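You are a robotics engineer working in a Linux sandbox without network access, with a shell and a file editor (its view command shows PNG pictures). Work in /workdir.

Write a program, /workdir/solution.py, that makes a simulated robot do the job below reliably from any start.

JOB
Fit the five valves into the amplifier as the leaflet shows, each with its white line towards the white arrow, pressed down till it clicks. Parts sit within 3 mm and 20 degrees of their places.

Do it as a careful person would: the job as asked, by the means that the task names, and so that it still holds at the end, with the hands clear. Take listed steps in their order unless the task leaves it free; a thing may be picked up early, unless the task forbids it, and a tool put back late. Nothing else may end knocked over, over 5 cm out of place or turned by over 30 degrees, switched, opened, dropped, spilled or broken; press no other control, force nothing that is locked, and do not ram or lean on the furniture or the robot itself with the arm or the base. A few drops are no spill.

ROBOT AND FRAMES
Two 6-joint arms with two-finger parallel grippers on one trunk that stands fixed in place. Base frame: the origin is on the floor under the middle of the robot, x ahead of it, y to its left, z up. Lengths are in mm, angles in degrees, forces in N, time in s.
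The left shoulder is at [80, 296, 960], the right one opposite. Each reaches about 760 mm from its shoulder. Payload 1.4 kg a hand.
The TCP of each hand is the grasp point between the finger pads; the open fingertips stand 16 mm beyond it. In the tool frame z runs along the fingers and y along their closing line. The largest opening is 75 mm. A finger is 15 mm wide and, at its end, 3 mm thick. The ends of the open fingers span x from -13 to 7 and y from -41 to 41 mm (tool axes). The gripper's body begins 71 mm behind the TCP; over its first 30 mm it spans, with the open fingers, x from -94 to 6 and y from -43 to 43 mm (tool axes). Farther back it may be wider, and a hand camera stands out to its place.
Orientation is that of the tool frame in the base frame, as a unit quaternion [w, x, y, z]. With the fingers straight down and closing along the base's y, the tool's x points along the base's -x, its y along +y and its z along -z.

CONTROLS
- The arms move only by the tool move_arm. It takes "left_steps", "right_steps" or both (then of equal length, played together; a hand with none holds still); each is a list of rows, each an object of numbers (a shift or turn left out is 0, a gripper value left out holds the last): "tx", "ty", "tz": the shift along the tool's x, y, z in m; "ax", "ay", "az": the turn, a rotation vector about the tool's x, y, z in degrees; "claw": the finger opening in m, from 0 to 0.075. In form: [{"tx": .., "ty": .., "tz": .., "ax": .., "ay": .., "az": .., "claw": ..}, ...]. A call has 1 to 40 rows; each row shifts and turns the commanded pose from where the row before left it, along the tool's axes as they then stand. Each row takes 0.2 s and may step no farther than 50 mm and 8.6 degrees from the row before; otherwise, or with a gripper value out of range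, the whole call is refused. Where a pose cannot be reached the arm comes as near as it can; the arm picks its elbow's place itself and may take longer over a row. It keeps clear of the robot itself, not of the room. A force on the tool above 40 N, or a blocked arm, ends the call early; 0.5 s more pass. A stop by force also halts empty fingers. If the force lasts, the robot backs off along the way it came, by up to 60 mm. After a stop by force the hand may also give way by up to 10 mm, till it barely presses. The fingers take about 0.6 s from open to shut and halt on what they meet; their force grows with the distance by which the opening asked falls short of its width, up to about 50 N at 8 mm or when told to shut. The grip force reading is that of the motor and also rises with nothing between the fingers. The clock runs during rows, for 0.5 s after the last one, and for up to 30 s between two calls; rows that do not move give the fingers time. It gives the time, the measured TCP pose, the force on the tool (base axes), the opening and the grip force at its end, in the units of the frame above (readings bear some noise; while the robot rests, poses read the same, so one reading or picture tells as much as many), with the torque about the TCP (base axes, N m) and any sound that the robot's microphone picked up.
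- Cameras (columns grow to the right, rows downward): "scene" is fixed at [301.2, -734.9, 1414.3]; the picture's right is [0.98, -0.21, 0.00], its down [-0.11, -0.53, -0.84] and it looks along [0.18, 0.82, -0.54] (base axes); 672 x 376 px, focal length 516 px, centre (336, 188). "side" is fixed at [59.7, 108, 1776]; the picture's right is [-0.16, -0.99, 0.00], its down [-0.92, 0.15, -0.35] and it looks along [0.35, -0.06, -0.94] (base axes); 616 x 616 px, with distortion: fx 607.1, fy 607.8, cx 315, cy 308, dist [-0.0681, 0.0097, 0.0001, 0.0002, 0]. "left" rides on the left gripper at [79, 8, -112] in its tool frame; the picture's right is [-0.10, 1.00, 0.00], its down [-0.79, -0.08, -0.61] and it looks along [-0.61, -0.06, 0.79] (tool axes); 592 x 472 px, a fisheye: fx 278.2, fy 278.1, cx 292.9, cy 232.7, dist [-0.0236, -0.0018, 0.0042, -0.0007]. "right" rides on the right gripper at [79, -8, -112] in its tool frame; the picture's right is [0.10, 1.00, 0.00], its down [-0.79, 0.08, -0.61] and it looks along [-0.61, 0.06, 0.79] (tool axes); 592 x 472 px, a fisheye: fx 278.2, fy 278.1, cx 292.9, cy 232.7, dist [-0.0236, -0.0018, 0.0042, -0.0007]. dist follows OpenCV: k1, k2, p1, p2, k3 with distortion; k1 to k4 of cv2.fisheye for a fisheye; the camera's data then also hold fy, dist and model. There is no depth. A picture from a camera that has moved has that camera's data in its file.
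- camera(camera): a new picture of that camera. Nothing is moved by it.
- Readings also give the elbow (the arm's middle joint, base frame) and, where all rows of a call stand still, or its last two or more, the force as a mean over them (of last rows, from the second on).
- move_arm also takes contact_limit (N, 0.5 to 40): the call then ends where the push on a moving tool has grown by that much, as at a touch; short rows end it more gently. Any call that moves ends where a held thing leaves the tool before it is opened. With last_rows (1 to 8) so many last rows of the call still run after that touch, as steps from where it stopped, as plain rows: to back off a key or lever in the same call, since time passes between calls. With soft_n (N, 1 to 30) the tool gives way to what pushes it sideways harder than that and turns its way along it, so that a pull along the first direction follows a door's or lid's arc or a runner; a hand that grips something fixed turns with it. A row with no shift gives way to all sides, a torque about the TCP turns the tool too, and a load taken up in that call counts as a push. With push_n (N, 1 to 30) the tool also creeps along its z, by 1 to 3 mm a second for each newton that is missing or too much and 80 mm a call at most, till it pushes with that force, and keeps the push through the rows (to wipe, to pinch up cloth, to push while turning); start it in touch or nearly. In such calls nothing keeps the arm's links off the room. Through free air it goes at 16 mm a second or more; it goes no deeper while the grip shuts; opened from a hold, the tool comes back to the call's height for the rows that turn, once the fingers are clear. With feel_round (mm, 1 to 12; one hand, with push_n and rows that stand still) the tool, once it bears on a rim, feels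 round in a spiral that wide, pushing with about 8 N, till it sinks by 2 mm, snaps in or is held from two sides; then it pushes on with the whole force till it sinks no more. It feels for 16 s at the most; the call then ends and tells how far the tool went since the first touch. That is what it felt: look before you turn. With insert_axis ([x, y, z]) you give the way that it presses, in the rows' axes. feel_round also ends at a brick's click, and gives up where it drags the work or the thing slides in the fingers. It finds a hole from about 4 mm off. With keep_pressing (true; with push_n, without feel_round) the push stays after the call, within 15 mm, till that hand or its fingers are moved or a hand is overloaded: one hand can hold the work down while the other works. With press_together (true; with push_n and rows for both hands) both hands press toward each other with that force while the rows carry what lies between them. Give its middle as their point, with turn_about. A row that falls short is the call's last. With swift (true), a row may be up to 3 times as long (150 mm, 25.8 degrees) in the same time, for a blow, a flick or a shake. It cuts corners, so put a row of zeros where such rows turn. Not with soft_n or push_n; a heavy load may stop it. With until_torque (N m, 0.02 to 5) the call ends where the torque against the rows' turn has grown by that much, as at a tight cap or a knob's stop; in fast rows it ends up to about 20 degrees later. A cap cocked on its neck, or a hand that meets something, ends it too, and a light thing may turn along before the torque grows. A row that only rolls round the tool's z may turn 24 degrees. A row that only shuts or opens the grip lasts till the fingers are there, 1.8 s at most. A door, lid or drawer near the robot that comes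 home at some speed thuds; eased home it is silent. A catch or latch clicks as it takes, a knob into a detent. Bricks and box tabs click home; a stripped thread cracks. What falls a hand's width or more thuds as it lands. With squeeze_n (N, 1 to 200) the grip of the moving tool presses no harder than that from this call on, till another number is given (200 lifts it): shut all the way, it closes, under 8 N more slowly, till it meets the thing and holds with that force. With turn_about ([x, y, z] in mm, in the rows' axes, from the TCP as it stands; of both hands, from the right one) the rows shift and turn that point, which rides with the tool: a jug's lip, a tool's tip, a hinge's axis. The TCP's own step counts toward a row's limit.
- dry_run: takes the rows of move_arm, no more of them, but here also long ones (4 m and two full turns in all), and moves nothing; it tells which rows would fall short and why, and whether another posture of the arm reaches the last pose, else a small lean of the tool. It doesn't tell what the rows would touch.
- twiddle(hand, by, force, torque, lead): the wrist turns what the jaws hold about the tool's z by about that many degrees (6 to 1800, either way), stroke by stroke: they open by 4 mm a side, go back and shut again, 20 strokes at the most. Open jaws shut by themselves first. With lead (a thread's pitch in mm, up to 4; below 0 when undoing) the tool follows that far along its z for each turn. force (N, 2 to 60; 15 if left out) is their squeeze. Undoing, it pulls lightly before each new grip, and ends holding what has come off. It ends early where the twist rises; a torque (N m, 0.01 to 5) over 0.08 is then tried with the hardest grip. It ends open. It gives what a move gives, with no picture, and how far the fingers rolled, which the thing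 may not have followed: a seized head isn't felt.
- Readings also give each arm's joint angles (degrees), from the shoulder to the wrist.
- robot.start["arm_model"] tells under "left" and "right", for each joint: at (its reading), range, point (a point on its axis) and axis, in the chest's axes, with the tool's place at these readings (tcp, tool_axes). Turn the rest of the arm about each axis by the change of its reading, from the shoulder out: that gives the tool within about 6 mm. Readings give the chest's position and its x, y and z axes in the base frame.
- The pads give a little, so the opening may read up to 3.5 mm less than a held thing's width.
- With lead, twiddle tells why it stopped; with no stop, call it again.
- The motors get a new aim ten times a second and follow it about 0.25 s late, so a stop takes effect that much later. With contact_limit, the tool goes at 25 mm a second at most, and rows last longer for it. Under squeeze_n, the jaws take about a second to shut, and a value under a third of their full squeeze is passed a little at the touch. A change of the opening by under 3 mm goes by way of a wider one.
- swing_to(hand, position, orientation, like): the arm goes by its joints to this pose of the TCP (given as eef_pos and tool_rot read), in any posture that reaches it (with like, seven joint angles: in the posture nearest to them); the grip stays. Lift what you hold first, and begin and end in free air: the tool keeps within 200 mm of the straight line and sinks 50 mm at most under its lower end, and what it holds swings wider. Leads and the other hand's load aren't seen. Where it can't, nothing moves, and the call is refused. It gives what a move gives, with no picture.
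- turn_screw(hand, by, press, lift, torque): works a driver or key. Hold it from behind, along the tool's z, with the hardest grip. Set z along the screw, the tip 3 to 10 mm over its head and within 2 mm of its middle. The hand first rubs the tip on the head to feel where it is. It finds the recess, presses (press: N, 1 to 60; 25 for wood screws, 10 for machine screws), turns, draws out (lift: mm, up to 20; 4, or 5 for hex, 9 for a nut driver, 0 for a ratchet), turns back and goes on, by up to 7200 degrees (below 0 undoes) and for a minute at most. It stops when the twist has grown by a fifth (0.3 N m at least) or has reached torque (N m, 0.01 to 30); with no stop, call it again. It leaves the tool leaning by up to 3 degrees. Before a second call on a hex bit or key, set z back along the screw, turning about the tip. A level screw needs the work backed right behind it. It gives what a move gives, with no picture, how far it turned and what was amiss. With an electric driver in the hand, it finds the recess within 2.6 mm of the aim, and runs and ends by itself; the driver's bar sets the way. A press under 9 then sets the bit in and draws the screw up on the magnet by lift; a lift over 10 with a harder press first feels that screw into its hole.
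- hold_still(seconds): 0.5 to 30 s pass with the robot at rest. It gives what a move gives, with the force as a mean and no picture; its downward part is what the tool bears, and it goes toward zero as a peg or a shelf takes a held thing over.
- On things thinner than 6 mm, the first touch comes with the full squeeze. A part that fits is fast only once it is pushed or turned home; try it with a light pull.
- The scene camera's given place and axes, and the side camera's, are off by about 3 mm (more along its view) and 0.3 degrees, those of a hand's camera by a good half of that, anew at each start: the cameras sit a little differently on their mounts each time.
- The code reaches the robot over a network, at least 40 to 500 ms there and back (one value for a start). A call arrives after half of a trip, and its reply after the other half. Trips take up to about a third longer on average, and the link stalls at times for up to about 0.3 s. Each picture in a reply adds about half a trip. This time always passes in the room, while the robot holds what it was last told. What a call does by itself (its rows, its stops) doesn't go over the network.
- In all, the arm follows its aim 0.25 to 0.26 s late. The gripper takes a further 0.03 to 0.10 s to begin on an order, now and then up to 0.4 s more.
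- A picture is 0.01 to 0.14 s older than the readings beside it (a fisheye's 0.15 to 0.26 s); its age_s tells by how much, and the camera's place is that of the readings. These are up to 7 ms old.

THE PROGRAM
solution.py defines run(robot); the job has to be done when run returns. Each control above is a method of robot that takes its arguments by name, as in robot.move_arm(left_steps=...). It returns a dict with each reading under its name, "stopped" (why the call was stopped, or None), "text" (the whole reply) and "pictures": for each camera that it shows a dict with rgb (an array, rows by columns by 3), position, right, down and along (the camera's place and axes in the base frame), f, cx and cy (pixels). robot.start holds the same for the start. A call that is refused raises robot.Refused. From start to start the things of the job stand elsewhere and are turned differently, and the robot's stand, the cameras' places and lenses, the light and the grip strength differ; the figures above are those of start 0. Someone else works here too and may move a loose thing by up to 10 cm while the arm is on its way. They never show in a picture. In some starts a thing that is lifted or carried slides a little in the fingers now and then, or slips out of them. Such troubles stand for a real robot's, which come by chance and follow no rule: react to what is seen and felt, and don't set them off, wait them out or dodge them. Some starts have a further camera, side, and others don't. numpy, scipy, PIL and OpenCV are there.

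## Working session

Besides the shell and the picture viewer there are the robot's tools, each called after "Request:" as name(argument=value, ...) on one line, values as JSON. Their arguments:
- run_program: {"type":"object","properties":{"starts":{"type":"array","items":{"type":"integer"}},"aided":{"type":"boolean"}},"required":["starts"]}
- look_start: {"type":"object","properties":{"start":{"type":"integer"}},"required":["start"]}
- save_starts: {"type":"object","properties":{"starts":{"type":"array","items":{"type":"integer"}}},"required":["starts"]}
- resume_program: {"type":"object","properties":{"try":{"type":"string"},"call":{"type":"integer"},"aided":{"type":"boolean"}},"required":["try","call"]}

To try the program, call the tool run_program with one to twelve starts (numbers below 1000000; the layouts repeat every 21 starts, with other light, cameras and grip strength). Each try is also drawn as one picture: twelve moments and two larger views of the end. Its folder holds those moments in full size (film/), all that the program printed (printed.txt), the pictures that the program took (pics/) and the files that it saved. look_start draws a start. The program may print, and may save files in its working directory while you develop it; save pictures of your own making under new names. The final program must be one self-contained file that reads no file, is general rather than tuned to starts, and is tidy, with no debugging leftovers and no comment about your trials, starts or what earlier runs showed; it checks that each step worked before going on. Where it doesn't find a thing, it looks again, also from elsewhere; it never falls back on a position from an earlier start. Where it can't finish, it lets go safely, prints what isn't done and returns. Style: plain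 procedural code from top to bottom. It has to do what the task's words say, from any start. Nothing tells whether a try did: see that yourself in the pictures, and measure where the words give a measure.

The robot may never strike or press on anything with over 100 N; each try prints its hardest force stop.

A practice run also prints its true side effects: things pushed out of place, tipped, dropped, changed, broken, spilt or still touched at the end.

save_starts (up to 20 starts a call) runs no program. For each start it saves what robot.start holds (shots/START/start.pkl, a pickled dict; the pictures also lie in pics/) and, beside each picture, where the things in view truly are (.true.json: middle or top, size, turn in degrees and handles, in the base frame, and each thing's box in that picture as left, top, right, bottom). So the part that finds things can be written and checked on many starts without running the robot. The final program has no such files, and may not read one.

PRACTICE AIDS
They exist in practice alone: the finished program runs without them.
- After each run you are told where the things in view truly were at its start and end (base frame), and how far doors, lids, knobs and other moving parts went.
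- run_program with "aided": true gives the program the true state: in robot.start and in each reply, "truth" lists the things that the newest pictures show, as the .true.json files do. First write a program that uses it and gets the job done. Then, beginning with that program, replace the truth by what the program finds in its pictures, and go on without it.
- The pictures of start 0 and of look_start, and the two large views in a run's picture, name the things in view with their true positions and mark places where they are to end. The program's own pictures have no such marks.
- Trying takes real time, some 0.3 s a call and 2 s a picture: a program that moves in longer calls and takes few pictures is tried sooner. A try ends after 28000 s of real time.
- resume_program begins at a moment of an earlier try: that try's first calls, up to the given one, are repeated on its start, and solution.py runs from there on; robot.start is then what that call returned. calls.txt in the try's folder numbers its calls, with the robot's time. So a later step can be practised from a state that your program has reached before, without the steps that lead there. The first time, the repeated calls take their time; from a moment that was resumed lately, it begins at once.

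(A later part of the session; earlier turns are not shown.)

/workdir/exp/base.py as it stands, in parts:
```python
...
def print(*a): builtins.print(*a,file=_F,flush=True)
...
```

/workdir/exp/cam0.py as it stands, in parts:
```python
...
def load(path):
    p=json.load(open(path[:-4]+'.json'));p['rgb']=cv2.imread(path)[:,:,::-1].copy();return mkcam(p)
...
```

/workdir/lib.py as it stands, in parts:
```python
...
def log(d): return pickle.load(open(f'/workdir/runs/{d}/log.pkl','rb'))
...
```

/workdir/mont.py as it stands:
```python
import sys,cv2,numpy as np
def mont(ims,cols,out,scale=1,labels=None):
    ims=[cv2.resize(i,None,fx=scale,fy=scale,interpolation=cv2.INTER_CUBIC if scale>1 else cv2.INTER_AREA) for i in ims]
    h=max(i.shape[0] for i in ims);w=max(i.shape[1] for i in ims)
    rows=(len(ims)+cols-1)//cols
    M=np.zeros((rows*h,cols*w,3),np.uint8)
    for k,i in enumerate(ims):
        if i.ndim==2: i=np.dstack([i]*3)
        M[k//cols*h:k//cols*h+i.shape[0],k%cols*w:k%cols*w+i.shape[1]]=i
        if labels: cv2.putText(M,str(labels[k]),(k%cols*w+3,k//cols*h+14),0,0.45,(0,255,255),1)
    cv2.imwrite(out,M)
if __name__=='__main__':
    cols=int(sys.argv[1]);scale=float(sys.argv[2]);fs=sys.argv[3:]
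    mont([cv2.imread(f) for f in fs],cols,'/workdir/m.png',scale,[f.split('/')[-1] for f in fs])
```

```bash
cd /workdir; cat src/c_picture.py src/d_valve.py src/f_see.py
```

```text
# ---------------------------------------------------------------- pictures

def project(cam, points):
    d = (points - cam["p"]) @ cam["R"]
    r = np.hypot(d[..., 0], d[..., 1]) + 1e-9
    t = np.arctan2(r, d[..., 2])
    k, t2 = cam["k"], np.minimum(t * t, 2.0)
    scale = t * (1 + t2 * (k[0] + t2 * (k[1] + t2 * (k[2] + t2 * k[3])))) / r
    return d[..., :2] * scale[..., None] * cam["f"] + cam["c"]


def sample(image, uv):
    """The image's values at pixel positions (rows of them); zero outside."""
    uv = uv.astype(np.float32)
    return np.concatenate([cv2.remap(image, uv[i:i + 30000], None, cv2.INTER_LINEAR)
                           for i in range(0, len(uv), 30000)])


def blur(image, sigma):
    return cv2.GaussianBlur(image, (0, 0), sigma)


def slopes(image):
    return np.dstack([cv2.Scharr(image, cv2.CV_32F, 1, 0), cv2.Scharr(image, cv2.CV_32F, 0, 1)]) / 32


def moved(cam, shift, turn, about):
    Q = spin(turn)
    return dict(cam, p=Q @ (cam["p"] - about) + about + shift, R=Q @ cam["R"])


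def finger_points(opening, side, steps):
    """Points along the four edges of a finger, in the tool frame."""
    return np.array([(x, side * (opening / 2 + y), 16 - 64 * s) for s in np.linspace(0, 1, steps)
                     for x in (7 - 3 * s, -13 - 52 * s) for y in (0, 3 + 27 * s)])


def develop(picture, tcp, rot, opening):
    """A camera record with the maps that the models are fitted to."""
    u, _, v = np.linalg.svd(np.array([picture["right"], picture["down"], picture["along"]], float).T)
    cam = dict(p=np.array(picture["position"], float), R=u @ v, k=picture["dist"], tcp=tcp,
               f=np.array([picture["f"], picture["fy"]]), c=np.array([picture["cx"], picture["cy"]]))
    rgb = blur(picture["rgb"].astype(np.float32), 0.6)
    free = np.zeros(rgb.shape[:2], np.uint8)
    cv2.circle(free, [int(x) for x in cam["c"]], 292, 1, -1)
    body = [(x, y, z) for x in (-94, 6) for y in np.linspace(-75, 75, 7) for z in (-71, -110)]
    for part in (finger_points(opening, 1, 5), finger_points(opening, -1, 5), np.array(body)):
        cv2.fillConvexPoly(free, cv2.convexHull(project(cam, part @ rot.T + tcp).astype(np.int32)), 0)
    cam["free"] = cv2.erode(free, np.ones((3, 3)), borderValue=0).astype(np.float32)
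    cam["grey"] = rgb.mean(2)
    cam["light"] = np.log(cam["grey"] + 12)
    cam["warmth"] = blur((rgb[..., 0] - rgb[..., 2]) / (rgb[..., 0] + rgb[..., 2] + 10), 0.5)
    # Edge strength by direction, as a doubled angle, so that an edge counts whichever side is brighter.
    g = np.stack([slopes(cam["light"]), 3.5 * slopes(cam["warmth"])])
    energy = (g ** 2).sum((0, 3))
    field = np.dstack([(g[..., 0] ** 2 - g[..., 1] ** 2).sum(0), 2 * (g[..., 0] * g[..., 1]).sum(0)])
    cam["edges"] = field * (cam["free"] / (energy * 0.5 + blur(energy, 2.0) + 0.03 ** 2))[..., None]
    return cam


def from_above(cam, image, low, high, z, step):
    """The image laid on a level plane: rows along x, columns along y."""
    x, y = np.meshgrid(np.arange(low[0], high[0], step), np.arange(low[1], high[1], step), indexing="ij")
    return sample(image, project(cam, np.dstack([x, y, np.full(x.shape, z)])))


# ---------------------------------------------------------------- the amplifier

def on_amp(amp, local):
    """Base-frame points from points given by the row of sockets (x back, y along it, z as in the base)."""
    return np.asarray(local, float) @ rz(amp["yaw"]).T + (*amp["xy"], 0)


def socket_top(amp, index):
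    return on_amp(amp, (0, SOCKET_Y[index], RING[ORDER[index]][0]))


def amp_edges(amp, eye):
    """Rows of (point, direction along the edge, direction to its brighter side) seen from the eye."""
    def arc(centre, radius, angles, sign):
        return np.hstack([centre + radius * heading(angles), heading(angles + 90), sign * heading(angles)])

    def segment(a, b, n, bright):
        a, b = np.array(a), np.array(b)
        along = np.linspace(0.2, 0.8, n)[:, None] * (b - a)
        return np.hstack([a + along, np.tile([*unit(b - a), *bright], (n, 1))])

    eye = (eye - (*amp["xy"], 0)) @ rz(amp["yaw"])
    rows = [segment((-38.5, -195, 809.5), (-38.5, 195, 809.5), 24, (0, 0, -1))]
    for i, y in enumerate(SOCKET_Y):
        top, outer, bore = RING[ORDER[i]]
        facing = bearing(eye - (0, y, 0))
        rows.append(arc((0, y, CHASSIS), outer, facing + np.arange(-75, 76, 15), -1))
        if i >= amp["filled"]:
            rows.append(arc((0, y, top), outer, facing + np.arange(0, 360, 15), -1))
            rows.append(arc((0, y, top), bore, facing + np.arange(0, 360, 20), 1))
        tip, left, right = (-18.4, y, CHASSIS), (-34.3, y + 5.3, CHASSIS), (-34.3, y - 5.3, CHASSIS)
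        rows += [segment(tip, left, 5, (0, -1, 0)), segment(tip, right, 5, (0, 1, 0)),
                 segment(left, right, 3, (1, 0, 0))]
    rows, turn = np.vstack(rows), rz(amp["yaw"]).T
    return on_amp(amp, rows[:, :3]), rows[:, 3:6] @ turn, rows[:, 6:] @ turn


def edge_normals(cam, points, along, bright):
    uv = project(cam, points)
    normal = unit(project(cam, points + 0.1 * along) - uv)[:, ::-1] * (-1, 1)
    return uv, normal * np.sign(((project(cam, points + 0.1 * bright) - uv) * normal).sum(1))[:, None]


def register(cam, amp, reach=20):
    """The camera, moved to where the amplifier's edges say it is, and the share of them that fit."""
    model = amp_edges(amp, cam["p"])
    uv, normal = edge_normals(cam, *model)
    seen = sample(cam["free"], uv[None])[0] > 0.99
    if seen.sum() < 60:
        return cam, 0.0
    model, uv, normal = [m[seen] for m in model], uv[seen], normal[seen]
    g = slopes(cam["light"])
    g = blur(g / (np.linalg.norm(g, axis=2, keepdims=True) + 0.04), 1.2) * cam["free"][..., None]
    shifts, middle, best = np.mgrid[-reach:reach:1.5, -reach:reach:1.5].reshape(2, -1).T, uv.mean(0), -np.inf
    for roll in np.arange(-1, 1.1, 0.25 if reach > 20 else 1) * reach / 10:
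        for size in 1 + np.arange(-1, 1.1, 0.5 if reach > 20 else 1) * reach / 800:
            posed = middle + size * (uv - middle) @ rz(roll)[:2, :2]
            match = np.einsum("spk,pk->s", sample(g, posed[::2] + shifts[:, None]), normal[::2])
            if match.max() > best:
                best, target = match.max(), posed + shifts[match.argmax()]
    weight, x = np.ones(len(uv)), np.zeros(6)

    def misfit(x):
        off = project(moved(cam, x[:3], x[3:], cam["tcp"]), model[0]) - target
        return np.r_[(off * normal).sum(1) * weight, x[:3] / 12, x[3:] / 3]

    x = least_squares(misfit, x).x
    for search in (4, 3, 2, 1.5, 1.5):
        uv, normal = edge_normals(moved(cam, x[:3], x[3:], cam["tcp"]), *model)
        steps = np.arange(-search - 1.5, search + 1.51, 0.25)
        profile = sample(cam["grey"], uv[:, None] + steps[:, None] * normal[:, None])
        rise, steps = profile[:, 4:] - profile[:, :-4], steps[2:-2]
        peak = (rise * np.exp(-0.5 * (steps / (search + 0.5)) ** 2)).argmax(1)
        height = rise[np.arange(len(uv)), peak]
        top = (np.maximum(rise - 0.6 * height[:, None], 0) + 1e-9) * (np.abs(steps - steps[peak, None]) <= 1.25)
        target, weight = uv + normal * (top @ steps / top.sum(1))[:, None], height > 4
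        x = least_squares(misfit, x, loss="cauchy", f_scale=0.2 + 0.2 * search, max_nfev=12).x
    fitted = dict(moved(cam, x[:3], x[3:], cam["tcp"]), tcp=cam["tcp"] + x[:3], share=seen.mean())
    return fitted, np.mean(weight & (np.abs(misfit(x)[:-6]) < 0.6))


def spot_amp(cam):
    """Search a picture for the row of five white rings."""
    low, best = np.array([350.0, -450.0]), (-1, None)
    plan = from_above(cam, cam["light"], low, (850, 300), 821, 2)
    plan = np.minimum(cv2.morphologyEx(plan, cv2.MORPH_TOPHAT, np.ones((7, 7))), 0.5)
    plan *= from_above(cam, cam["free"], low, (850, 300), 821, 2)
    for yaw in range(-40, 41, 4):
        for size in (0.88, 0.92, 0.96, 1, 1.04, 1.08, 1.12):
            pattern = np.zeros((141, 141), np.float32)
            for y, kind in zip(SOCKET_Y, ORDER):
                centre = [int(round(v)) for v in 70 + size * y / 2 * heading(yaw + 90)[1::-1]]
                for radius, value in ((RING[kind][1] + 8, -0.4), (RING[kind][1], 1.2), (RING[kind][2] - 1, -1)):
                    cv2.circle(pattern, centre, int(round(size * radius / 2)), value, -1)
            match = cv2.filter2D(plan, -1, pattern / np.abs(pattern).sum())
            if match.max() > best[0]:
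                xy = low + 2 * np.array(np.unravel_index(match.argmax(), match.shape))
                best = (match.max(), dict(xy=xy, yaw=float(yaw), filled=0))
    return best[1]


# ---------------------------------------------------------------- valves in pictures

def outline_samples(kind, spacing):
    """Rows of (height, radius, slope of the radius) along a valve's outlines, and of (height, radius, angle)
    along the near halves of its rims."""
    sides, rims = [], []
    for line in SHAPE[kind]["outlines"]:
        for (z0, r0), (z1, r1) in zip(line, line[1:]):
            n = max(1, round(np.hypot(z1 - z0, r1 - r0) / spacing))
            sides += [(z0 + s * (z1 - z0), r0 + s * (r1 - r0), (r1 - r0) / (z1 - z0)) for s in (np.arange(n) + 0.5) / n]
    for z, r in SHAPE[kind]["rims"]:
        rims += [(z, r, a) for a in np.linspace(-1.25, 1.25, round(2.5 * r / spacing))]
    return np.array(sides), np.array(rims)


def facing_frame(cam, feet, axes):
    """For each pose: the camera's height along the axis and distance from it, and the directions
    towards the camera and across."""
    height = ((cam["p"] - feet) * axes).sum(1, keepdims=True)
    out = cam["p"] - feet - height * axes
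    return height, np.linalg.norm(out, axis=1, keepdims=True), unit(out)[:, None], np.cross(axes, unit(out))[:, None]


def valve_edges(cam, kind, feet, axes, spacing):
    """Pixel positions, unit normals and presence of a valve's edges, for many poses at once."""
    sides, rims = outline_samples(kind, spacing)
    height, distance, towards, across = facing_frame(cam, feet, axes)
    cosine = (sides[:, 1] + sides[:, 2] * (height - sides[:, 0])) / distance
    edge = np.arccos(np.clip(cosine, -1, 1))
    angle = np.hstack([edge, -edge, np.tile(rims[:, 2], (len(feet), 1))])[..., None]
    z, r, slope = np.vstack([sides, sides, rims]).T[..., None]
    out = np.cos(angle) * towards + np.sin(angle) * across
    points = feet[:, None] + z * axes[:, None] + r * out
    normal = out - slope * axes[:, None]
    n = 2 * len(sides)
    normal[:, n:] = np.cross(np.cross(axes[:, None], out[:, n:]), points[:, n:] - cam["p"])
    uv = project(cam, points)
    along = unit(project(cam, points + 0.1 * unit(np.cross(normal, points - cam["p"]))) - uv)
    present = np.hstack([np.abs(cosine) < 1] * 2 + [np.ones((len(feet), len(rims)))])
    return uv, along, present


def edge_score(cam, field, kind, feet, axes, spacing):
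    uv, along, present = valve_edges(cam, kind, feet, axes, spacing)
    e = sample(field, uv)
    x, y = along[..., 0], along[..., 1]
    return ((e[..., 0] * (y * y - x * x) - e[..., 1] * 2 * x * y) * present).mean(1)


def fit_valve(cam, kind, foot, axis, spread, lean):
    """The pose near a guess whose edges fit the picture best. spread (mm, 3 by 3) and lean (degrees,
    3 by 3) hold, as rows, the directions in which the guess may be off, and by how much."""
    random, middle = np.random.default_rng(0), 0.6 * SHAPE[kind]["height"]
    mean, scatter = np.zeros(6), np.eye(6)
    for count, softness in [(1500, 1.6), (400, 1.2), (300, 0.8)] + [(200, 0.6)] * 2 + [(150, 0.4)] * 6:
        x = mean + random.standard_normal((count, 6)) @ scatter
        axes = unit(axis + np.cross(np.radians(x[:, 3:] @ lean), axis))
        feet = foot + middle * (axis - axes) + x[:, :3] @ spread
        score = edge_score(cam, blur(cam["edges"], softness), kind, feet, axes, 2.5)
        best = np.argsort(0.003 * (x ** 2).sum(1) - score)[:20]
        mean = x[best[:8]].mean(0)
        scatter = np.linalg.cholesky(1.3 * np.cov(x[best].T) + 0.15 * scatter.T @ scatter).T
    return feet[best[:8]].mean(0), unit(axes[best[:8]].mean(0)), score[best[0]]



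# ---------------------------------------------------------------- looking

def other(arm):
    return JOB["arms"][arm["hand"] == "left"]


def picture_of(arm):
    picture = JOB["robot"].camera(camera=arm["hand"])["pictures"][arm["hand"]]
    (p0, R0), (p, R) = read_pose(arm), true_pose(arm)
    cam = develop(picture, p0, R0, reading(arm, "gripper_width"))
    return dict(moved(cam, p - p0, spin_of(R @ R0.T), p0), tcp=p, placed=False)


def place_camera(arm, cam):
    """With the amplifier in view, correct the camera's and the hand's pose by it, and note the sighting."""
    amp = JOB["amp"]
    if np.linalg.norm(cam["p"] - socket_top(amp, 2)) > 420:
        return cam
    fitted, quality = register(cam, amp, 15 if arm["shift"].any() else 35 if len(arm["sightings"]) > 1 else 60)
    if quality < 0.5:
        return cam
    arm["shift"] = arm["shift"] + fitted["tcp"] - cam["tcp"]
    arm["twist"] = fitted["R"] @ cam["R"].T @ arm["twist"]
    if fitted["share"] > 0.55:
        q, (p, R), back = read_joints(arm), true_pose(arm), rz(-amp["yaw"])
        arm["sightings"] = [s for s in arm["sightings"] if np.abs(s[0] - q).max() > 8]
        arm["sightings"].append((q, back @ (p - (*amp["xy"], 0)), back @ R))
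    return dict(fitted, placed=True)


def look(arm):
    return place_camera(arm, picture_of(arm))


def look_at(arm, target, azimuth, distance, tilt):
    """Take the hand to a view of the target; None if it cannot get there."""
    if JOB["amp"]:
        calibrate()
    pose = view_pose(arm, target, azimuth, distance, tilt)
    if pose is None or not park(other(arm)) or not travel(arm, *pose):
        return None
    return look(arm) if JOB["amp"] else picture_of(arm)


def find_amp():
    """Find the sockets with the right hand's camera, then learn from them where both hands really are."""
    left, right = JOB["arms"]
    for x, y, azimuth in ((580, -100, 15), (540, -160, 0), (640, -60, 25), (520, 0, 40), (600, -260, 0), (460, -100, 15)):
        JOB["amp"], right["sightings"] = None, []
        right.update(offsets=np.zeros(9), shift=np.zeros(3), twist=np.eye(3))
        cam = look_at(right, np.array([x, y, 820.0]), azimuth, 310, 25)
        if cam is None:
            continue
        JOB["amp"] = spot_amp(cam)
        if place_camera(right, cam)["placed"] and right["sightings"]:
            break
    else:
        return False
    for arm, socket, azimuth, distance, tilt in ((right, 2, 35, 240, 45), (right, 2, -10, 260, 35), (left, 1, -30, 290, 30),
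                                                 (left, 1, -50, 240, 45), (left, 1, -10, 270, 42)):
        look_at(arm, socket_top(JOB["amp"], socket), JOB["amp"]["yaw"] + azimuth, distance, tilt)
    return all(arm["sightings"] for arm in JOB["arms"])


def survey_pictures(turn):
    left, right = JOB["arms"]
    views = ((left, 20, 230, -20), (left, 20, 430, 10), (left, -140, 430, -15), (left, -140, 230, 10), (right, -130, 40, 20))
    cams = [look_at(arm, on_amp(JOB["amp"], (x, y, 790)), JOB["amp"]["yaw"] + azimuth + turn, 350, 25) for arm, x, y, azimuth in views]
    return [cam for cam in cams if cam]


def held_pose(arm):
    p, R = true_pose(arm)
    foot, axis, line = arm["grasp"]
    return p + R @ foot, R @ axis, R @ line


def note_grasp(arm, foot, axis, line):
    p, R = true_pose(arm)
    arm["grasp"] = ((foot - p) @ R, axis @ R, unit(line - (line @ axis) * axis) @ R)
```

```bash
cd /workdir; cat src/e_plan.py src/g_act.py src/h_run.py
```

```text
# ---------------------------------------------------------------- planning

AZIMUTHS, TILTS = np.arange(-180, 180, 10), (20, 25, 30, 35, 40, 45, 50, 55, 60)
SPOTS = [(x, y) for x in (-120, -175) for y in (-70, 10, 90)]  # free table in front of the sockets
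HANDLING = 8  # the cost of setting a valve down and picking it up again


def standing(valve):
    return valve["axis"][2] > 0.7


def middle(valve):
    return valve["foot"] + valve["axis"] * SHAPE[valve["kind"]]["height"] / 2


def obstacles(without=None):
    """Rounded blocks standing on the table, as rows of (x, y, yaw, half length, half width, rounding, top)."""
    rows = [(0, 0, 0, 135, 380, 0, 900)]
    if JOB["amp"]:
        for x, half_x, half_y, top in ((22, 76, 126, 825), (70, 28, 126, 872), (330, 180, 230, 1080)):
            rows.append((*on_amp(JOB["amp"], (x, 0, 0))[:2], JOB["amp"]["yaw"], half_x, half_y, 0, top))
    if JOB["rack"]:
        rows.append((*JOB["rack"]["xy"], JOB["rack"]["yaw"], 75, 95, 0, RACK_TOP))
    for valve in JOB["valves"]:
        if valve is not without and all(valve is not arm["load"] for arm in JOB["arms"]):
            height, radius = SHAPE[valve["kind"]]["height"], SHAPE[valve["kind"]]["radius"]
            half, top = (0, valve["foot"][2] + height - 3) if standing(valve) else (height / 2 - 8, TABLE + 2 * radius)
            rows.append((*middle(valve)[:2], bearing(valve["axis"]), half, 0, radius, top))
    return np.array(rows, float)


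def hand_points(arm, opening):
    """The hand as rows of (x, y, z, radius) in the tool frame."""
    fingers = np.vstack([finger_points(opening, side, 6) for side in (1, -1)])
    body = [(x, y, z, 5) for x in (-90, -65, -40, -20, 2) for z, half in ((-75, 60), (-105, 72))
            for y in np.linspace(-half, half, 7)]
    camera = [(x, 8 * SIDE[arm["hand"]], -118, 20 if x == 79 else 12) for x in (25, 50, 79)]
    return np.vstack([np.c_[fingers, np.zeros(len(fingers))], body, camera, (-44, 0, -166, 45)])


def load_points(arm):
    if arm["load"] is None:
        return np.zeros((0, 4))
    shape, (foot, axis, _) = SHAPE[arm["load"]["kind"]], arm["grasp"]
    return np.array([(*(foot + z * axis), shape["radius"]) for z in np.linspace(10, shape["height"] - 10, 5)])


def clearance(points, p, R, things):
    """The least gap between balls that ride with a pose and the table or the things on it."""
    x, y, z = (points[:, :3] @ R.T + p).T[..., None]
    x, y, (c, s, _) = x - things[:, 0], y - things[:, 1], heading(things[:, 2]).T
    beside = np.hypot(np.maximum(np.abs(c * x + s * y) - things[:, 3], 0),
                      np.maximum(np.abs(c * y - s * x) - things[:, 4], 0)) - things[:, 5]
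    gap = np.hypot(np.maximum(beside, 0), np.maximum(z - things[:, 6], 0)).min(1)
    return min((gap - points[:, 3]).min(), 6 + 3 * (z[:, 0] - points[:, 3] - TABLE).min())


def pose_cost(arm, p, R, opening, things, least=7):
    """How awkward a pose is for joints and surroundings; infinite where it cannot be taken."""
    room = margin(joints_for(arm, p, R))
    if room >= 10:
        room = min(room, margin(joints_for(arm, p + 30 * UP, R)) + 3)
    gap = clearance(hand_points(arm, opening), p, R, things) if room >= 10 else -1
    return np.inf if gap < least else (max(0, 24 - room) / 8) ** 2 + (max(0, least + 15 - gap) / 8) ** 2


def open_width(kind):
    return min(75, SHAPE[kind]["width"] + 36)


def upright_costs(kind, foot, things, socket=False):
    """The cost of holding an upright valve at a place, by arm, tilt and azimuth."""
    p, costs = foot + SHAPE[kind]["grip"] * UP, np.zeros((2, len(TILTS), len(AZIMUTHS)))
    for a, t, z in np.ndindex(costs.shape):
        arm, R = JOB["arms"][a], tool(AZIMUTHS[z], TILTS[t])
        if socket:
            # The camera must face the white line, and the soft wrist needs room to lean into the push.
            aside = abs(wrap(AZIMUTHS[z] - JOB["amp"]["yaw"]))
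            cost = pose_cost(arm, p, R, SHAPE[kind]["width"] + 6, things, least=0.5) if aside <= 55 else np.inf
            if cost < np.inf:
                aim = leaning(arm, joints_for(arm, p, R), -15 * UP)
                bend = np.linalg.norm(spin_of(forward(arm["hand"], aim)[1] @ R.T))
                cost += (max(0, bend - 14) / 2) ** 2 + (max(0, aside - 30) / 10) ** 2 if margin(aim) > 8 else np.inf
            costs[a, t, z] = cost + (max(0, 32 - TILTS[t]) / 8) ** 2
        else:
            costs[a, t, z] = pose_cost(arm, p, R, open_width(kind), things) + ((TILTS[t] - 42) / 20) ** 2
    return costs


def free_spots(things, radius):
    spots = [on_amp(JOB["amp"], (x, y, TABLE)) for x, y in SPOTS]
    return [foot for foot in spots if clearance(np.array([(0, 0, 25, 0)]), foot, np.eye(3), things) > radius]


def onward_costs(places):
    """The cost of the best way on for a valve in the hand, by arm, tilt, lacking turn and azimuth."""
    best = np.min([costs for _, costs in places], 0)
    return np.min([np.roll(best, (turn, -turn), (2, 3)) for turn in range(len(AZIMUTHS))], 0)


def routes(valve, index):
    """Where an upright valve can go next, the socket first, each place with the cost of all the rest
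    of the way: by arm, tilt, the turn that the valve still lacks there, and the hand's azimuth."""
    things, kind, seat = obstacles(valve), valve["kind"], socket_top(JOB["amp"], index)
    arrive = upright_costs(kind, np.r_[seat[:2], CHASSIS], things, socket=True)
    places = [(seat, arrive[:, :, None] + np.where(np.arange(len(AZIMUTHS)) == 0, 0, np.inf)[:, None])]
    spots = [(foot, upright_costs(kind, foot, things)[:, :, None]) for foot in free_spots(things, 35)]
    for _ in range(3):
        onward, places = onward_costs(places), places[:1]
        for foot, costs in spots:
            rest = np.minimum((costs + onward).min((0, 1, 3)), 200)
            rest += np.clip(np.maximum(np.roll(rest, 1), np.roll(rest, -1)) - rest, 0, 10) / 2
            places.append((foot, HANDLING + costs + rest[:, None]))
    return places


def lacking_turn(line):
    """The steps of azimuth by which a white line has to be turned to face the arrow."""
    return round((JOB["amp"]["yaw"] + 180 - bearing(line)) / 10) % len(AZIMUTHS)


def plan_upright(valve, places):
    """The cost, arm and tool attitude for picking up a standing valve."""
    onward = np.minimum(onward_costs(places)[:, :, lacking_turn(valve["line"])], 300)
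    costs = upright_costs(valve["kind"], valve["foot"], obstacles(valve)) + onward
    a, t, z = np.unravel_index(costs.argmin(), costs.shape)
    return costs.min(), JOB["arms"][a], tool(AZIMUTHS[z], TILTS[t])


def plan_carry(arm, places):
    """Which of the places the held valve goes to upright, and the way its line is to face there."""
    _, axis, line = arm["grasp"]
    R, n = true_pose(arm)[1], len(AZIMUTHS)
    R = align(R @ axis, UP) @ R
    a, t = int(arm["hand"] == "right"), np.argmin(np.abs(np.degrees(np.arccos(-R[2, 2])) - TILTS))
    z, lacking = round((bearing(R[:, 1]) + 90) / 10), lacking_turn(R @ line)
    cost, turn, i = min((costs[a, t, (lacking - turn) % n, (z + turn) % n], turn, i)
                        for i, (_, costs) in enumerate(places) for turn in range(n))
    return (i, heading(bearing(R @ line) + 10 * turn)) if cost < np.inf else (None, None)


def grip_point(valve):
    p = valve["foot"] + valve["axis"] * SHAPE[valve["kind"]]["grip"]
    if not standing(valve):
        p += (23 - SHAPE[valve["kind"]]["lying"][0]) * UP
    return p


def plan_lying(valve):
    """The cost, arm and tool attitude for picking up a lying valve, and where to lay it down again, as
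    (middle, direction), if no hand can take it where it lies in the one way that lets it be stood up."""
    things, kind = obstacles(valve), valve["kind"]
    ahead = SHAPE[kind]["grip"] - SHAPE[kind]["height"] / 2

    def cost(arm, centre, direction, flip, tilt):
        p = np.r_[(centre + ahead * heading(direction))[:2], TABLE + 23]
        return pose_cost(arm, p, tool(direction + flip, tilt), open_width(kind), things, least=6) + (tilt / 40) ** 2

    beds = [(min(max(cost(arm, foot, direction + off, 0, -30) for off in (-8, 8)) for arm in JOB["arms"]), i, direction, foot)
            for i, foot in enumerate(free_spots(things, 65)) for direction in AZIMUTHS]
    beds = sorted(bed for bed in beds if bed[0] < np.inf)[:40]
    options, here = [(np.inf, None, None, None)], (middle(valve), bearing(valve["axis"]))
    for arm in JOB["arms"]:
        options.append((cost(arm, *here, 0, -30), arm, tool(here[1], -30), None))
        for flip in (0, 180):
            for tilt in range(-30, 50, 8):
                first = cost(arm, *here, flip, tilt) + HANDLING
                options += [(first + cost(arm, foot, direction, flip, tilt) + rest, arm, tool(here[1] + flip, tilt), (foot, direction))
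                            for rest, _, direction, foot in beds if first < np.inf]
    return min(options, key=lambda option: option[0])


def view_pose(arm, target, azimuth, distance, tilt):
    """A pose near the wanted one from which the hand's camera has the target in the clear part of its picture."""
    things, options = obstacles(), []
    for turn in range(-90, 91, 10):
        for lean in range(-14, 22, 7):
            R = tool(azimuth + turn, tilt + lean)
            p = target - R @ ((79, 0, -112) + distance * np.array([-0.26, 0, 0.966]))
            cost = pose_cost(arm, p, R, 75, things, least=12) + (turn / 15) ** 2 + (lean / 7) ** 2
            options.append((cost, p, R))
    cost, p, R = min(options, key=lambda option: option[0])
    return (p, R) if cost < np.inf else None


# ---------------------------------------------------------------- handling

def holding(arm):
    return arm["load"] is not None and reading(arm, "gripper_width") > 0.6 * SHAPE[arm["load"]["kind"]]["width"]


def carry_pose(arm, foot, axis, line):
    """The tool's pose at which the held valve has this foot, axis and line."""
    held_foot, held_axis, held_line = arm["grasp"]
    frame = np.array([line, np.cross(axis, line), axis]).T
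    R = frame @ np.array([held_line, np.cross(held_axis, held_line), held_axis])
    return foot - R @ held_foot, R


def touch_down(arm, p, R, farthest):
    """Sink from a pose by small steps until the hand stays behind; then take the pressure off."""
    trim = arm["trim"].copy()
    for depth in np.arange(2, farthest + 1, 2):
        path = np.array([joints_for(arm, p - (depth - 0.5) * UP, R), joints_for(arm, p - depth * UP, R)])
        if not command(arm, path[1:] + trim + PLAY * np.clip((path[1] - path[0]) / 0.02, -1, 1), rest=2):
            return False
        if true_pose(arm)[0][2] > p[2] - depth + 5:
            return command(arm, [read_joints(arm) + trim])
    return False


def let_go(arm, opening):
    """Open the fingers and rise clear of the valve."""
    valve, arm["load"] = arm["load"], None
    set_opening(arm, opening)
    rise(arm, 35 + (SHAPE[valve["kind"]]["height"] - SHAPE[valve["kind"]]["grip"] if valve else 0), pace=6)


def pick_up(arm, valve, attitude):
    """Lower the open fingers round a valve that has just been seen, centre them by sight, shut them and lift."""
    upright, planned = standing(valve), bearing(valve["axis"])

    def grip_pose():
        turn = align(UP, valve["axis"]) if upright else rz(bearing(valve["axis"]) - planned)
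        return grip_point(valve), turn @ attitude

    set_opening(arm, open_width(valve["kind"]))
    p, R = grip_pose()
    if not travel(arm, p + 14 * UP, R):
        return False
    for gap in (5, 0, 0, 0, 0):
        if not see_valve(look(arm), valve, 6):
            return False
        p, R = grip_pose()
        if np.all(np.abs((p - true_pose(arm)[0]) @ R) < (2.5, 1.2, 2.5)):
            break
        if not glide(arm, p + gap * UP, R, tries=2):
            return False
    note_grasp(arm, valve["foot"], valve["axis"], valve["line"])
    set_opening(arm, 0)
    arm["load"] = valve
    return holding(arm) and rise(arm, 12, pace=3) and rise(arm, 20) and see_load(arm)


def put_down(arm, foot, axis, line):
    """Set the held valve on the table, and leave it there."""
    valve = arm["load"]
    if not travel(arm, *carry_pose(arm, foot + 25 * UP, axis, line)):
        return False
    for gap in (16, 8):
        if not (see_load(arm) and glide(arm, *carry_pose(arm, foot + gap * UP, axis, line), tries=2)):
            return False
    if not touch_down(arm, *true_pose(arm), 36):
        return False
    valve.update(foot=np.r_[held_pose(arm)[0][:2], foot[2]], axis=axis, line=line)
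    let_go(arm, open_width(valve["kind"]))
    return True


def press(arm, p, R, force):
    """Lean down on the held valve with a force, keeping the hand over p at the attitude R."""
    q = joints_for(arm, np.r_[p[:2], true_pose(arm)[0][2] - 2], R)
    aim = leaning(arm, q, -force * UP) + arm["trim"]
    return command(arm, [(aim + inverse(arm["hand"], *arm["aim"])) / 2, aim])


def centre_over(arm, seat, line):
    """Bring the held valve's pins to just above a point, by sight."""
    for gap in (12, 6, 3, 3, 3, 3, 3):
        if not see_load(arm):
            return False
        foot, axis, facing = held_pose(arm)
        if np.hypot(*(foot - seat)[:2]) < 0.7 and foot[2] - seat[2] < 5 and axis[2] > 0.9995 and facing @ line > 0.997:
            break
        gap = min(gap, max(3, foot[2] - seat[2] - 1))
        if not glide(arm, *carry_pose(arm, seat + gap * UP, UP, line), tries=2):
            return False
    return True


def insert(arm, index):
    """Steer the held valve into its socket and press it down until it clicks."""
    seat, line = socket_top(JOB["amp"], index), heading(JOB["amp"]["yaw"] + 180)
    if not travel(arm, *carry_pose(arm, seat + 24 * UP, UP, line)):
        return False
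    JOB["clicked"] = False
    for nudge in ((0, 0), (0, 0), (1.5, 0), (-1.5, 0), (0, 1.5), (0, -1.5), (3, 0), (-3, 0)):
        if not centre_over(arm, seat + (*nudge, 0), line):
            return False
        p, R = true_pose(arm)
        glide(arm, p - 5 * UP, R, pace=2)
        for force in (3, 6):
            press(arm, p, R, force)
        if not see_load(arm):
            return False
        if held_pose(arm)[0][2] < seat[2] - 2:
            for force in (9, 12, 14, 16, 18, 20):
                if JOB["clicked"] or not press(arm, p, R, force):
                    break
        command(arm, [read_joints(arm) + arm["trim"]])
        if JOB["clicked"]:
            arm["load"].update(foot=np.r_[seat[:2], CHASSIS], axis=UP, line=line, seated=True)
            JOB["amp"]["filled"] = index + 1
            let_go(arm, reading(arm, "gripper_width") + 12)
            return True
        glide(arm, p + 4 * UP, R, pace=3)
    return False


def plan(valve, places):
    return (*plan_upright(valve, places), None) if standing(valve) else plan_lying(valve)


def advance(valve, index):
    """Handle a valve once: into its socket if a hand can turn it right on the way, else nearer to that."""
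    places, viewed = routes(valve, index), None
    for _ in range(3):
        cost, arm, attitude, bed = plan(valve, places)
        if cost == np.inf:
            return False
        azimuth = bearing(attitude[:, 1]) - 90 if standing(valve) else bearing(middle(valve) - (60, 300 * SIDE[arm["hand"]], 0))
        if viewed and viewed[0] is arm and abs(wrap(viewed[1] - azimuth)) < 45:
            break
        cam, viewed = look_at(arm, middle(valve), azimuth, 215, 38), (arm, azimuth)
        if not (cam and see_valve(cam, valve, 16)):
            return False
    if viewed[0] is not arm:
        return False
    upright = standing(valve)
    if not pick_up(arm, valve, attitude):
        return False
    calibrate()
    if bed:
        (centre, direction), (lift, slope) = bed, SHAPE[valve["kind"]]["lying"]
        _, held_axis, held_line = held_pose(arm)
        axis = unit(heading(direction) + np.tan(np.radians(slope)) * UP)
        line = align(rz(direction - bearing(held_axis)) @ held_axis, axis) @ rz(direction - bearing(held_axis)) @ held_line
        return put_down(arm, centre + lift * UP - axis * SHAPE[valve["kind"]]["height"] / 2, axis, line)
    first = 0 if upright else 1
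    i, line = plan_carry(arm, places[first:])
    if i is None:
        return False
    return insert(arm, index) if i + first == 0 else put_down(arm, places[i + first][0], UP, line)


def begin(robot):
    JOB.update(robot=robot, readings=robot.start, amp=None, rack=None, valves=[], clicked=False)
    JOB["arms"] = [dict(hand=hand, offsets=np.zeros(9), shift=np.zeros(3), twist=np.eye(3), trim=np.zeros(6),
                        sightings=[], load=None, adrift=False) for hand in SIDE]
    for arm in JOB["arms"]:
        arm["aim"] = read_pose(arm)


def run(robot):
    begin(robot)
    if not find_amp():
        print("Not done: the amplifier was not found.")
        return
    survey(0)
    for index, kind in enumerate(ORDER):
        for attempt in range(6):
            loose = [v for v in JOB["valves"] if v["kind"] == kind and not v["seated"]]
            valve = min(loose, key=lambda v: np.linalg.norm(v["foot"] - socket_top(JOB["amp"], 0)) + 500 * (not standing(v)))
            if not advance(valve, index):
                print("Not done", index)
                return
            if valve["seated"]:
                break
    for arm in JOB["arms"]:
        park(arm)
```

```bash
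cd /workdir; cat exp/aid.py exp/dbg.py lib.py; python3 - <<'E'
import pickle,numpy as np
np.set_printoptions(precision=1,suppress=True,linewidth=200)
for s in (64,82):
    L=pickle.load(open(f'runs/018_start{s}/log.pkl','rb'))
    for hand in ('right','left'):
        for name in 'ACEF':
            E=np.array([e for h,n,e in L if h==hand and n==name])
            print(s,hand,name,'read',np.linalg.norm(E[:,:,0,:2],axis=-1).round(1).tolist(),'cam',np.linalg.norm(E[:,:,1,:2],axis=-1).round(1).tolist())
E
```

```text
# ======== aided perception
def _tpose(t):
    k = _KN[t['name'][:5]]; y = JOB['amp']['yaw']
    if t['tilt'] > 45:
        a = heading(t['yaw'] - 90 + y) * np.sin(np.radians(t['tilt'])) + UP * np.cos(np.radians(t['tilt'])); line = unit(UP - a[2] * a)
    else: a = UP.copy(); line = heading(t['yaw'] - 90 + y)
    return dict(kind=k, foot=to_world(t['centre']) - a * SHAPE[k]['height'] / 2, axis=a, line=line, seated=False)
def survey(turn):
    T = {}
    g = globals()['picture_of']
    def _p(arm):
        c = g(arm)
        for t in _TRUTH['last']: T[t['name'], tuple(t['centre'])] = t
        return c
    globals()['picture_of'] = _p
    survey_pictures(turn); globals()['picture_of'] = g
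    JOB['valves'] = []
    for t in list(T.values())[::-1]:
        if t['name'].endswith('valve'):
            v = _tpose(t)
            if all(np.linalg.norm(middle(v) - middle(w)) > 20 for w in JOB['valves']): JOB['valves'].append(v)
        if t['name'] == 'valve rack': JOB['rack'] = dict(xy=to_world(t['centre'])[:2], yaw=t['yaw'] + 90 + JOB['amp']['yaw'])
    say([_short(v) for v in JOB['valves']])
def _frame(cam, p):
    d = unit(p - cam['p']); r = unit(np.cross(d, cam['R'][:, 1])); return r, np.cross(r, d), d
def see_valve(cam, valve, spread):
    t = true_valve(valve['kind'], middle(valve)); v = _tpose(t)
    if np.linalg.norm(middle(v) - middle(valve)) > 30: valve.update(v); spread = 16
    r, u, d = _frame(cam, middle(valve))
    if cam['placed'] and cam['share'] > .6: valve.update(foot=v['foot'], axis=v['axis']); spread = 2
    best = None
    for o in ([(0, 0)] if spread < 10 else [(0, 0), (1, 0), (-1, 0), (0, 1), (0, -1)]):
        f = fit_valve(cam, valve['kind'], valve['foot'] + 14 * (o[0] * r + o[1] * u), UP if standing(valve) else valve['axis'], np.array([r * min(spread, 8), u * min(spread, 8), d * min(spread, 1.5)]), np.eye(3) * (0.2 if standing(valve) else 3))
        if best is None or f[2] > best[2]: best = f
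    valve.update(foot=best[0], axis=best[1], line=v['line'])
    say('see', best[0], np.degrees(best[1]), round(best[2], 2), 'vs truth', middle(valve) - middle(v), t['tilt'])
    return True
def see_load(arm):
    if not holding(arm): say('not holding'); return False
    cam = look(arm); foot, axis, line = held_pose(arm); k = arm['load']['kind']; H = SHAPE[k]['height']; R = true_pose(arm)[1]
    t = true_valve(k, foot + axis * H / 2); c = to_world(t['centre'])
    if cam['placed'] and cam['share'] > .55 and np.linalg.norm(c - socket_top(JOB['amp'], JOB['amp']['filled'])) < 100:
        f, a, s = fit_valve(cam, k, c - axis * H / 2, axis, np.eye(3) * .4, np.array([R[:, 1] * 2, R[:, 0], R[:, 2]]) * (.03 if k == 'small' else .6))
    else:
        f, a, s = fit_valve(cam, k, foot, axis, np.array([R[:, 0] * 1, R[:, 2] * 1, R[:, 1] * 1.5]), np.array([R[:, 1] * 2, R[:, 0], R[:, 2]]) * (.03 if k == 'small' else .6))
    if t['tilt'] < 20 and cam['placed']: line = heading(t['yaw'] - 90 + JOB['amp']['yaw'])
    note_grasp(arm, f, a, line)
    say('load', 'foot-seat', f - socket_top(JOB['amp'], JOB['amp']['filled']), 'axis', np.degrees(a)[:2], round(s, 2), 'grasp', arm['grasp'][0], np.degrees(arm['grasp'][1]), 'err', f + a * H / 2 - c, 'T', t['yaw'], t['tilt'], t['foot_top_z'][0], 'w', reading(arm, 'gripper_width'))
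    return True


# ======== development hooks (not part of the final program)
import pickle, builtins, traceback, time
np.set_printoptions(precision=1, suppress=True, linewidth=200)
_F = open('log.txt', 'w'); _LOG = []; _TRUTH = {}; _DEPTH = [0]
def say(*a): builtins.print('%6.1f' % JOB['readings']['time_s'], ' ' * _DEPTH[0], *a, file=_F, flush=True)
_KN = {'small': 'small', 'brown': 'power', 'tall ': 'rectifier'}
def _note(r):
    _TRUTH['last'] = r.get('truth') or []
def true_valve(kind, centre):
    T = [t for t in _TRUTH.get('last', []) if t['name'].endswith('valve') and _KN[t['name'][:5]] == kind]
    return min(T, key=lambda t: np.linalg.norm(np.array(t['centre']) - centre + amp_error())) if T else None
def amp_error():
    if 'amp' not in _TRUTH or not JOB['amp']: return np.zeros(3)
    return np.r_[JOB['amp']['xy'] - _TRUTH['amp'], 0]
def to_world(p):
    return on_amp(JOB['amp'], np.array(p) - (*_TRUTH['amp'], 0))
class _Spy:
    def __init__(s, robot): s.r = robot; s.start = robot.start; s.Refused = robot.Refused; _note(robot.start)
    def __getattr__(s, name):
        def f(**k):
            r = getattr(s.r, name)(**k)
            if name == 'camera':
                _note(r); _TRUTH['picture'] = r['pictures'][k['camera']]
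                for t in _TRUTH['last']:
                    if t['name'] == 'valve amplifier': _TRUTH['amp'] = np.array(t['centre'][:2]) - (22.7, 0)
            else:
                if r.get('stopped'): say('STOP', r['stopped'])
                if r.get('heard'): say('HEARD', r['heard'])
            return r
        return f
def _record(arm, cam):
    fr = [f.name for f in traceback.extract_stack() if not f.name.startswith('_') and f.name not in ('look', 'run', '<module>')][-3:]
    pic = dict(_TRUTH['picture']); rgb = pic.pop('rgb')
    _LOG.append(dict(n=len(_LOG), by=fr, hand=arm['hand'], png=cv2.imencode('.png', rgb)[1], pic=pic, read=read_pose(arm), opening=reading(arm, 'gripper_width'),
        p=cam['p'], R=cam['R'], tcp=cam['tcp'], rot=true_pose(arm)[1], placed=cam['placed'], share=cam.get('share'), amp=dict(JOB['amp']) if JOB['amp'] else None, trueamp=_TRUTH.get('amp'),
        truth=[t for t in _TRUTH['last'] if 'valve' in t['name']], load=arm['load'] and arm['load']['kind'], grasp=arm.get('grasp'), t=JOB['readings']['time_s'],
        valves=[{k: v[k] for k in ('kind', 'foot', 'axis', 'line', 'seated')} for v in JOB['valves']], rack=JOB['rack']))
_register = register
def register(cam, amp, reach=20):
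    c, q = _register(cam, amp, reach)
    _TRUTH['reg'] = 'reg%d q%.2f s%.2f %s %s' % (reach, q, c.get('share', 0), c['tcp'] - cam['tcp'], spin_of(c['R'] @ cam['R'].T))
    return c, q
_place_camera = place_camera
def place_camera(arm, cam):
    _TRUTH['reg'] = ''
    c = _place_camera(arm, cam); _record(arm, c); say('pic', len(_LOG) - 1, arm['hand'][0], c['tcp'], _TRUTH['reg']); return c
def _short(x):
    if isinstance(x, dict): return x.get('hand') or (x['kind'], x['foot']) if 'hand' in x or 'kind' in x else '.'
    if isinstance(x, np.ndarray) and x.shape == (3, 3): return 'az%.0f/t%.0f' % (wrap(bearing(x[:, 1]) - 90), np.degrees(np.arccos(-x[2, 2])))
    if isinstance(x, (tuple, list)): return [_short(y) for y in x] if len(x) < 5 else '..'
    if isinstance(x, np.ndarray): return str(x) if x.size < 7 else '..'
    return round(float(x), 1) if isinstance(x, float) else x
def _trace(name):
    g = globals()[name]
    def _f(*a, **k):
        say(name, *[_short(x) for x in a]); _DEPTH[0] += 1
        try: r = g(*a, **k)
        finally: _DEPTH[0] -= 1
        if r is not True and r is not None: say(name, '->', _short(r))
        return r
    globals()[name] = _f
_run = run
def run(robot):
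    for n in ('find_amp survey advance plan plan_carry pick_up put_down touch_down insert centre_over let_go recover verify').split():
        if n in globals(): _trace(n)
    _g = press
    def _p(arm, p, R, force):
        r = _g(arm, p, R, force); say('press', force, true_pose(arm)[0] - p, spin_of(true_pose(arm)[1] @ R.T), reading(arm, 'ft_force')); return r
    globals()['press'] = _p
    t0 = time.time()
    try: _run(_Spy(robot))
    except Exception: builtins.print(traceback.format_exc()[-900:]); say(traceback.format_exc())
    say('END real', round(time.time() - t0), [a['offsets'] for a in JOB['arms']], JOB['amp'])
    pickle.dump(_LOG, open('log.pkl', 'wb'))
import glob,pickle,sys,time
from mont import mont
for f in sorted(glob.glob('/workdir/src/[a-z]_*.py')): exec(compile(open(f).read(),f,'exec'))
np.set_printoptions(precision=1,suppress=True,linewidth=170)
def rpose(r,h):
    w,x,y,z=r[h+'_tool_rot'];return np.array(r[h+'_eef_pos']),Rotation.from_quat([x,y,z,w]).as_matrix()
def camof(r):
    h=[k for k in r['pictures']][0];p,R=rpose(r['last'],h);c=develop(r['pictures'][h],p,R,r['last'][h+'_gripper_width']);c['rgb']=r['pictures'][h]['rgb'];c['hand']=h;c['rot']=R;return c
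def log(d): return pickle.load(open(f'/workdir/runs/{d}/log.pkl','rb'))
AMPS={0:(550,-150),1:(550,-100),2:(600,-50),3:(650,-100),4:(550,-150),5:(550,-150),6:(600,-50),7:(550,-150),8:(550,-150),9:(550,-100),10:(650,-150),12:(550,-150),13:(550,-150),14:(550,-100),16:(550,-100),17:(550,-150),18:(650,-150),19:(550,-100),20:(550,-150)}
def trueamp(d): 
    A=AMPS[int(d.split('start')[1])%21];return dict(xy=np.array([A[0]-22.7,A[1]]),yaw=0.,filled=0)
def view(c,pts,s=4,pad=15,cols=None,box=None):
    uv=project(c,pts);lo=np.maximum(uv.min(0)-pad,0).astype(int);hi=np.minimum(uv.max(0)+pad,[592,472]).astype(int)
    if box is not None: m=(uv.min(0)+uv.max(0))/2;lo=np.clip(m-np.array(box)/2,0,np.array([592,472])-box).astype(int);hi=lo+box
    im=cv2.resize(c['rgb'][lo[1]:hi[1],lo[0]:hi[0],::-1],None,fx=s,fy=s,interpolation=cv2.INTER_CUBIC);im=(255*(im/255.)**.65).astype(np.uint8)
    for i,u in enumerate(uv): cv2.circle(im,tuple(((u-lo+.5)*s).astype(int).tolist()),1,(0,0,255) if cols is None else cols[i],-1)
    return im[::-1,::-1].copy()
def rec_cam(r):
    pic=dict(r['pic'],rgb=cv2.imdecode(r['png'],1));c=develop(pic,*r['read'],r['opening']);c.update(p=r['p'],R=r['R'],tcp=r['tcp'],rgb=pic['rgb'],placed=r['placed'],rot=r['rot']);return c
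KN={'small':'small','brown':'power','tall ':'rectifier'}
def rec_truth(r):
    out=[]
    for t in r['truth']:
        if not t['name'].endswith('valve'): continue
        k=KN[t['name'][:5]];y=r['amp']['yaw'];c=on_amp(r['amp'],np.array(t['centre'])-(*r['trueamp'],0))
        a=UP.copy() if t['tilt']<45 else heading(t['yaw']-90+y)*np.sin(np.radians(t['tilt']))+UP*np.cos(np.radians(t['tilt']))
        f=c-a*SHAPE[k]['height']/2
        if t['tilt']<=1: f[2]=t['foot_top_z'][0]
        out.append(dict(kind=k,foot=f,axis=a,line=heading(t['yaw']-90+y),tilt=t['tilt'],centre=c,held=r['load']==k and np.linalg.norm(c-r['tcp'])<40))
    return out
64 right A read [[0.5, 1.1, 1.1, 1.1, 1.9], [0.9, 2.1, 1.5, 0.8, 0.9], [0.5, 1.0, 1.2, 0.3, 0.4]] cam [[0.9, 1.0, 0.9, 0.6, 1.2], [1.3, 2.4, 1.5, 0.9, 1.1], [1.4, 1.3, 1.2, 0.9, 0.4]]
64 right C read [[1.8, 1.0, 1.1, 1.4, 1.2], [1.1, 1.8, 1.2, 1.0, 2.2], [1.2, 3.5, 3.7, 0.7, 0.4]] cam [[2.4, 1.3, 1.5, 1.8, 1.2], [0.5, 1.7, 1.4, 0.8, 2.5], [1.3, 3.6, 3.7, 0.9, 0.8]]
64 right E read [[1.0, 0.7, 2.4, 1.2, 1.9], [1.9, 1.0, 1.9, 1.9, 1.8], [1.9, 0.1, 2.2, 1.7, 1.8]] cam [[1.4, 0.8, 2.4, 1.3, 1.9], [2.0, 0.6, 1.8, 2.2, 2.1], [2.0, 0.2, 1.9, 1.6, 1.9]]
64 right F read [[2.9, 0.5, 1.0, 1.6, 0.7], [2.0, 1.8, 0.5, 0.5, 1.4], [1.9, 1.6, 1.1, 0.6, 0.9]] cam [[3.3, 0.7, 1.1, 1.6, 0.6], [1.8, 1.7, 0.5, 0.3, 1.5], [1.7, 1.7, 1.2, 0.6, 1.0]]
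64 left A read [[2.4, 3.0, 0.6, 0.3, 0.6], [1.7, 1.8, 1.9, 2.5, 0.1], [1.5, 1.7, 0.4, 0.5, 1.1]] cam [[2.8, 3.5, 0.5, 0.9, 0.4], [1.8, 2.2, 2.1, 2.3, 0.4], [3.9, 1.8, 0.3, 1.0, 0.8]]
64 left C read [[1.5, 0.1, 1.8, 1.1, 3.9], [0.6, 1.6, 0.3, 1.1, 0.1], [1.7, 1.0, 1.3, 1.5, 1.2]] cam [[2.2, 1.8, 2.0, 0.9, 4.2], [2.0, 1.8, 0.2, 1.3, 1.2], [2.2, 1.1, 1.1, 1.3, 1.3]]
64 left E read [[1.5, 0.2, 1.4, 1.2, 1.8], [0.7, 0.7, 2.0, 1.2, 1.1], [2.5, 2.7, 3.0, 1.4, 1.9]] cam [[3.0, 0.1, 1.1, 1.0, 1.7], [0.9, 1.0, 1.9, 1.2, 0.9], [2.4, 2.8, 3.4, 1.3, 2.1]]
64 left F read [[1.7, 0.7, 1.2, 0.8, 1.7], [1.1, 1.0, 0.8, 0.1, 1.0], [2.1, 0.8, 1.9, 0.9, 1.2]] cam [[1.6, 0.5, 1.5, 0.9, 1.6], [1.1, 1.0, 0.8, 0.2, 1.2], [1.9, 1.0, 2.3, 1.1, 0.9]]
82 right A read [[0.9, 1.5, 0.7, 0.2, 1.1], [2.6, 0.7, 1.7, 0.1, 0.4], [0.6, 0.4, 0.8, 0.7, 0.7]] cam [[1.0, 1.4, 1.1, 0.2, 1.2], [2.5, 1.1, 1.7, 0.3, 0.1], [0.8, 1.1, 1.9, 0.8, 0.6]]
82 right C read [[0.9, 0.3, 0.5, 0.6, 1.2], [1.4, 0.7, 1.6, 1.1, 0.0], [0.2, 1.2, 1.2, 1.0, 0.6]] cam [[0.9, 0.2, 0.5, 0.0, 1.8], [1.4, 1.9, 1.6, 1.2, 0.2], [2.1, 1.7, 1.1, 0.6, 0.1]]
82 right E read [[2.7, 1.3, 0.2, 0.8, 0.9], [1.8, 1.8, 1.2, 1.5, 0.5], [2.8, 0.6, 0.4, 0.7, 1.0]] cam [[4.6, 1.0, 0.2, 0.9, 0.8], [1.9, 1.8, 1.1, 1.7, 0.5], [2.8, 0.7, 0.5, 0.6, 0.8]]
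82 right F read [[2.3, 0.8, 1.6, 2.0, 1.1], [3.0, 0.2, 0.3, 0.6, 1.1], [1.8, 1.0, 1.8, 1.4, 0.7]] cam [[2.2, 0.7, 1.5, 1.9, 1.2], [3.1, 0.1, 0.3, 0.8, 1.1], [2.0, 0.8, 1.9, 1.5, 0.9]]
82 left A read [[2.4, 0.7, 2.7, 2.0, 1.1], [1.5, 0.8, 2.2, 0.8, 0.8], [2.0, 1.5, 1.1, 0.7, 0.2]] cam [[2.7, 0.6, 3.4, 2.0, 1.2], [2.4, 1.1, 1.8, 0.5, 0.9], [4.9, 1.2, 1.7, 0.4, 0.7]]
82 left C read [[2.1, 0.6, 0.4, 0.6, 0.8], [1.4, 0.4, 0.6, 1.3, 0.7], [0.1, 1.6, 0.7, 0.8, 1.2]] cam [[1.7, 0.3, 0.8, 0.5, 0.9], [1.7, 0.7, 0.6, 1.3, 0.6], [0.2, 1.6, 0.5, 0.8, 1.3]]
82 left E read [[1.3, 1.3, 0.6, 0.5, 0.5], [1.0, 2.7, 2.9, 0.4, 1.0], [1.1, 1.1, 0.5, 1.4, 1.4]] cam [[2.3, 1.6, 0.5, 0.5, 0.5], [0.9, 2.8, 3.0, 0.3, 0.8], [1.2, 1.0, 0.6, 1.5, 1.6]]
82 left F read [[2.0, 1.0, 0.3, 0.7, 0.3], [0.3, 0.6, 1.0, 0.4, 1.0], [0.7, 0.8, 1.3, 0.5, 1.3]] cam [[2.6, 1.0, 0.2, 0.8, 0.5], [0.6, 0.8, 0.5, 0.3, 1.2], [0.8, 0.9, 1.4, 0.6, 1.3]]
```

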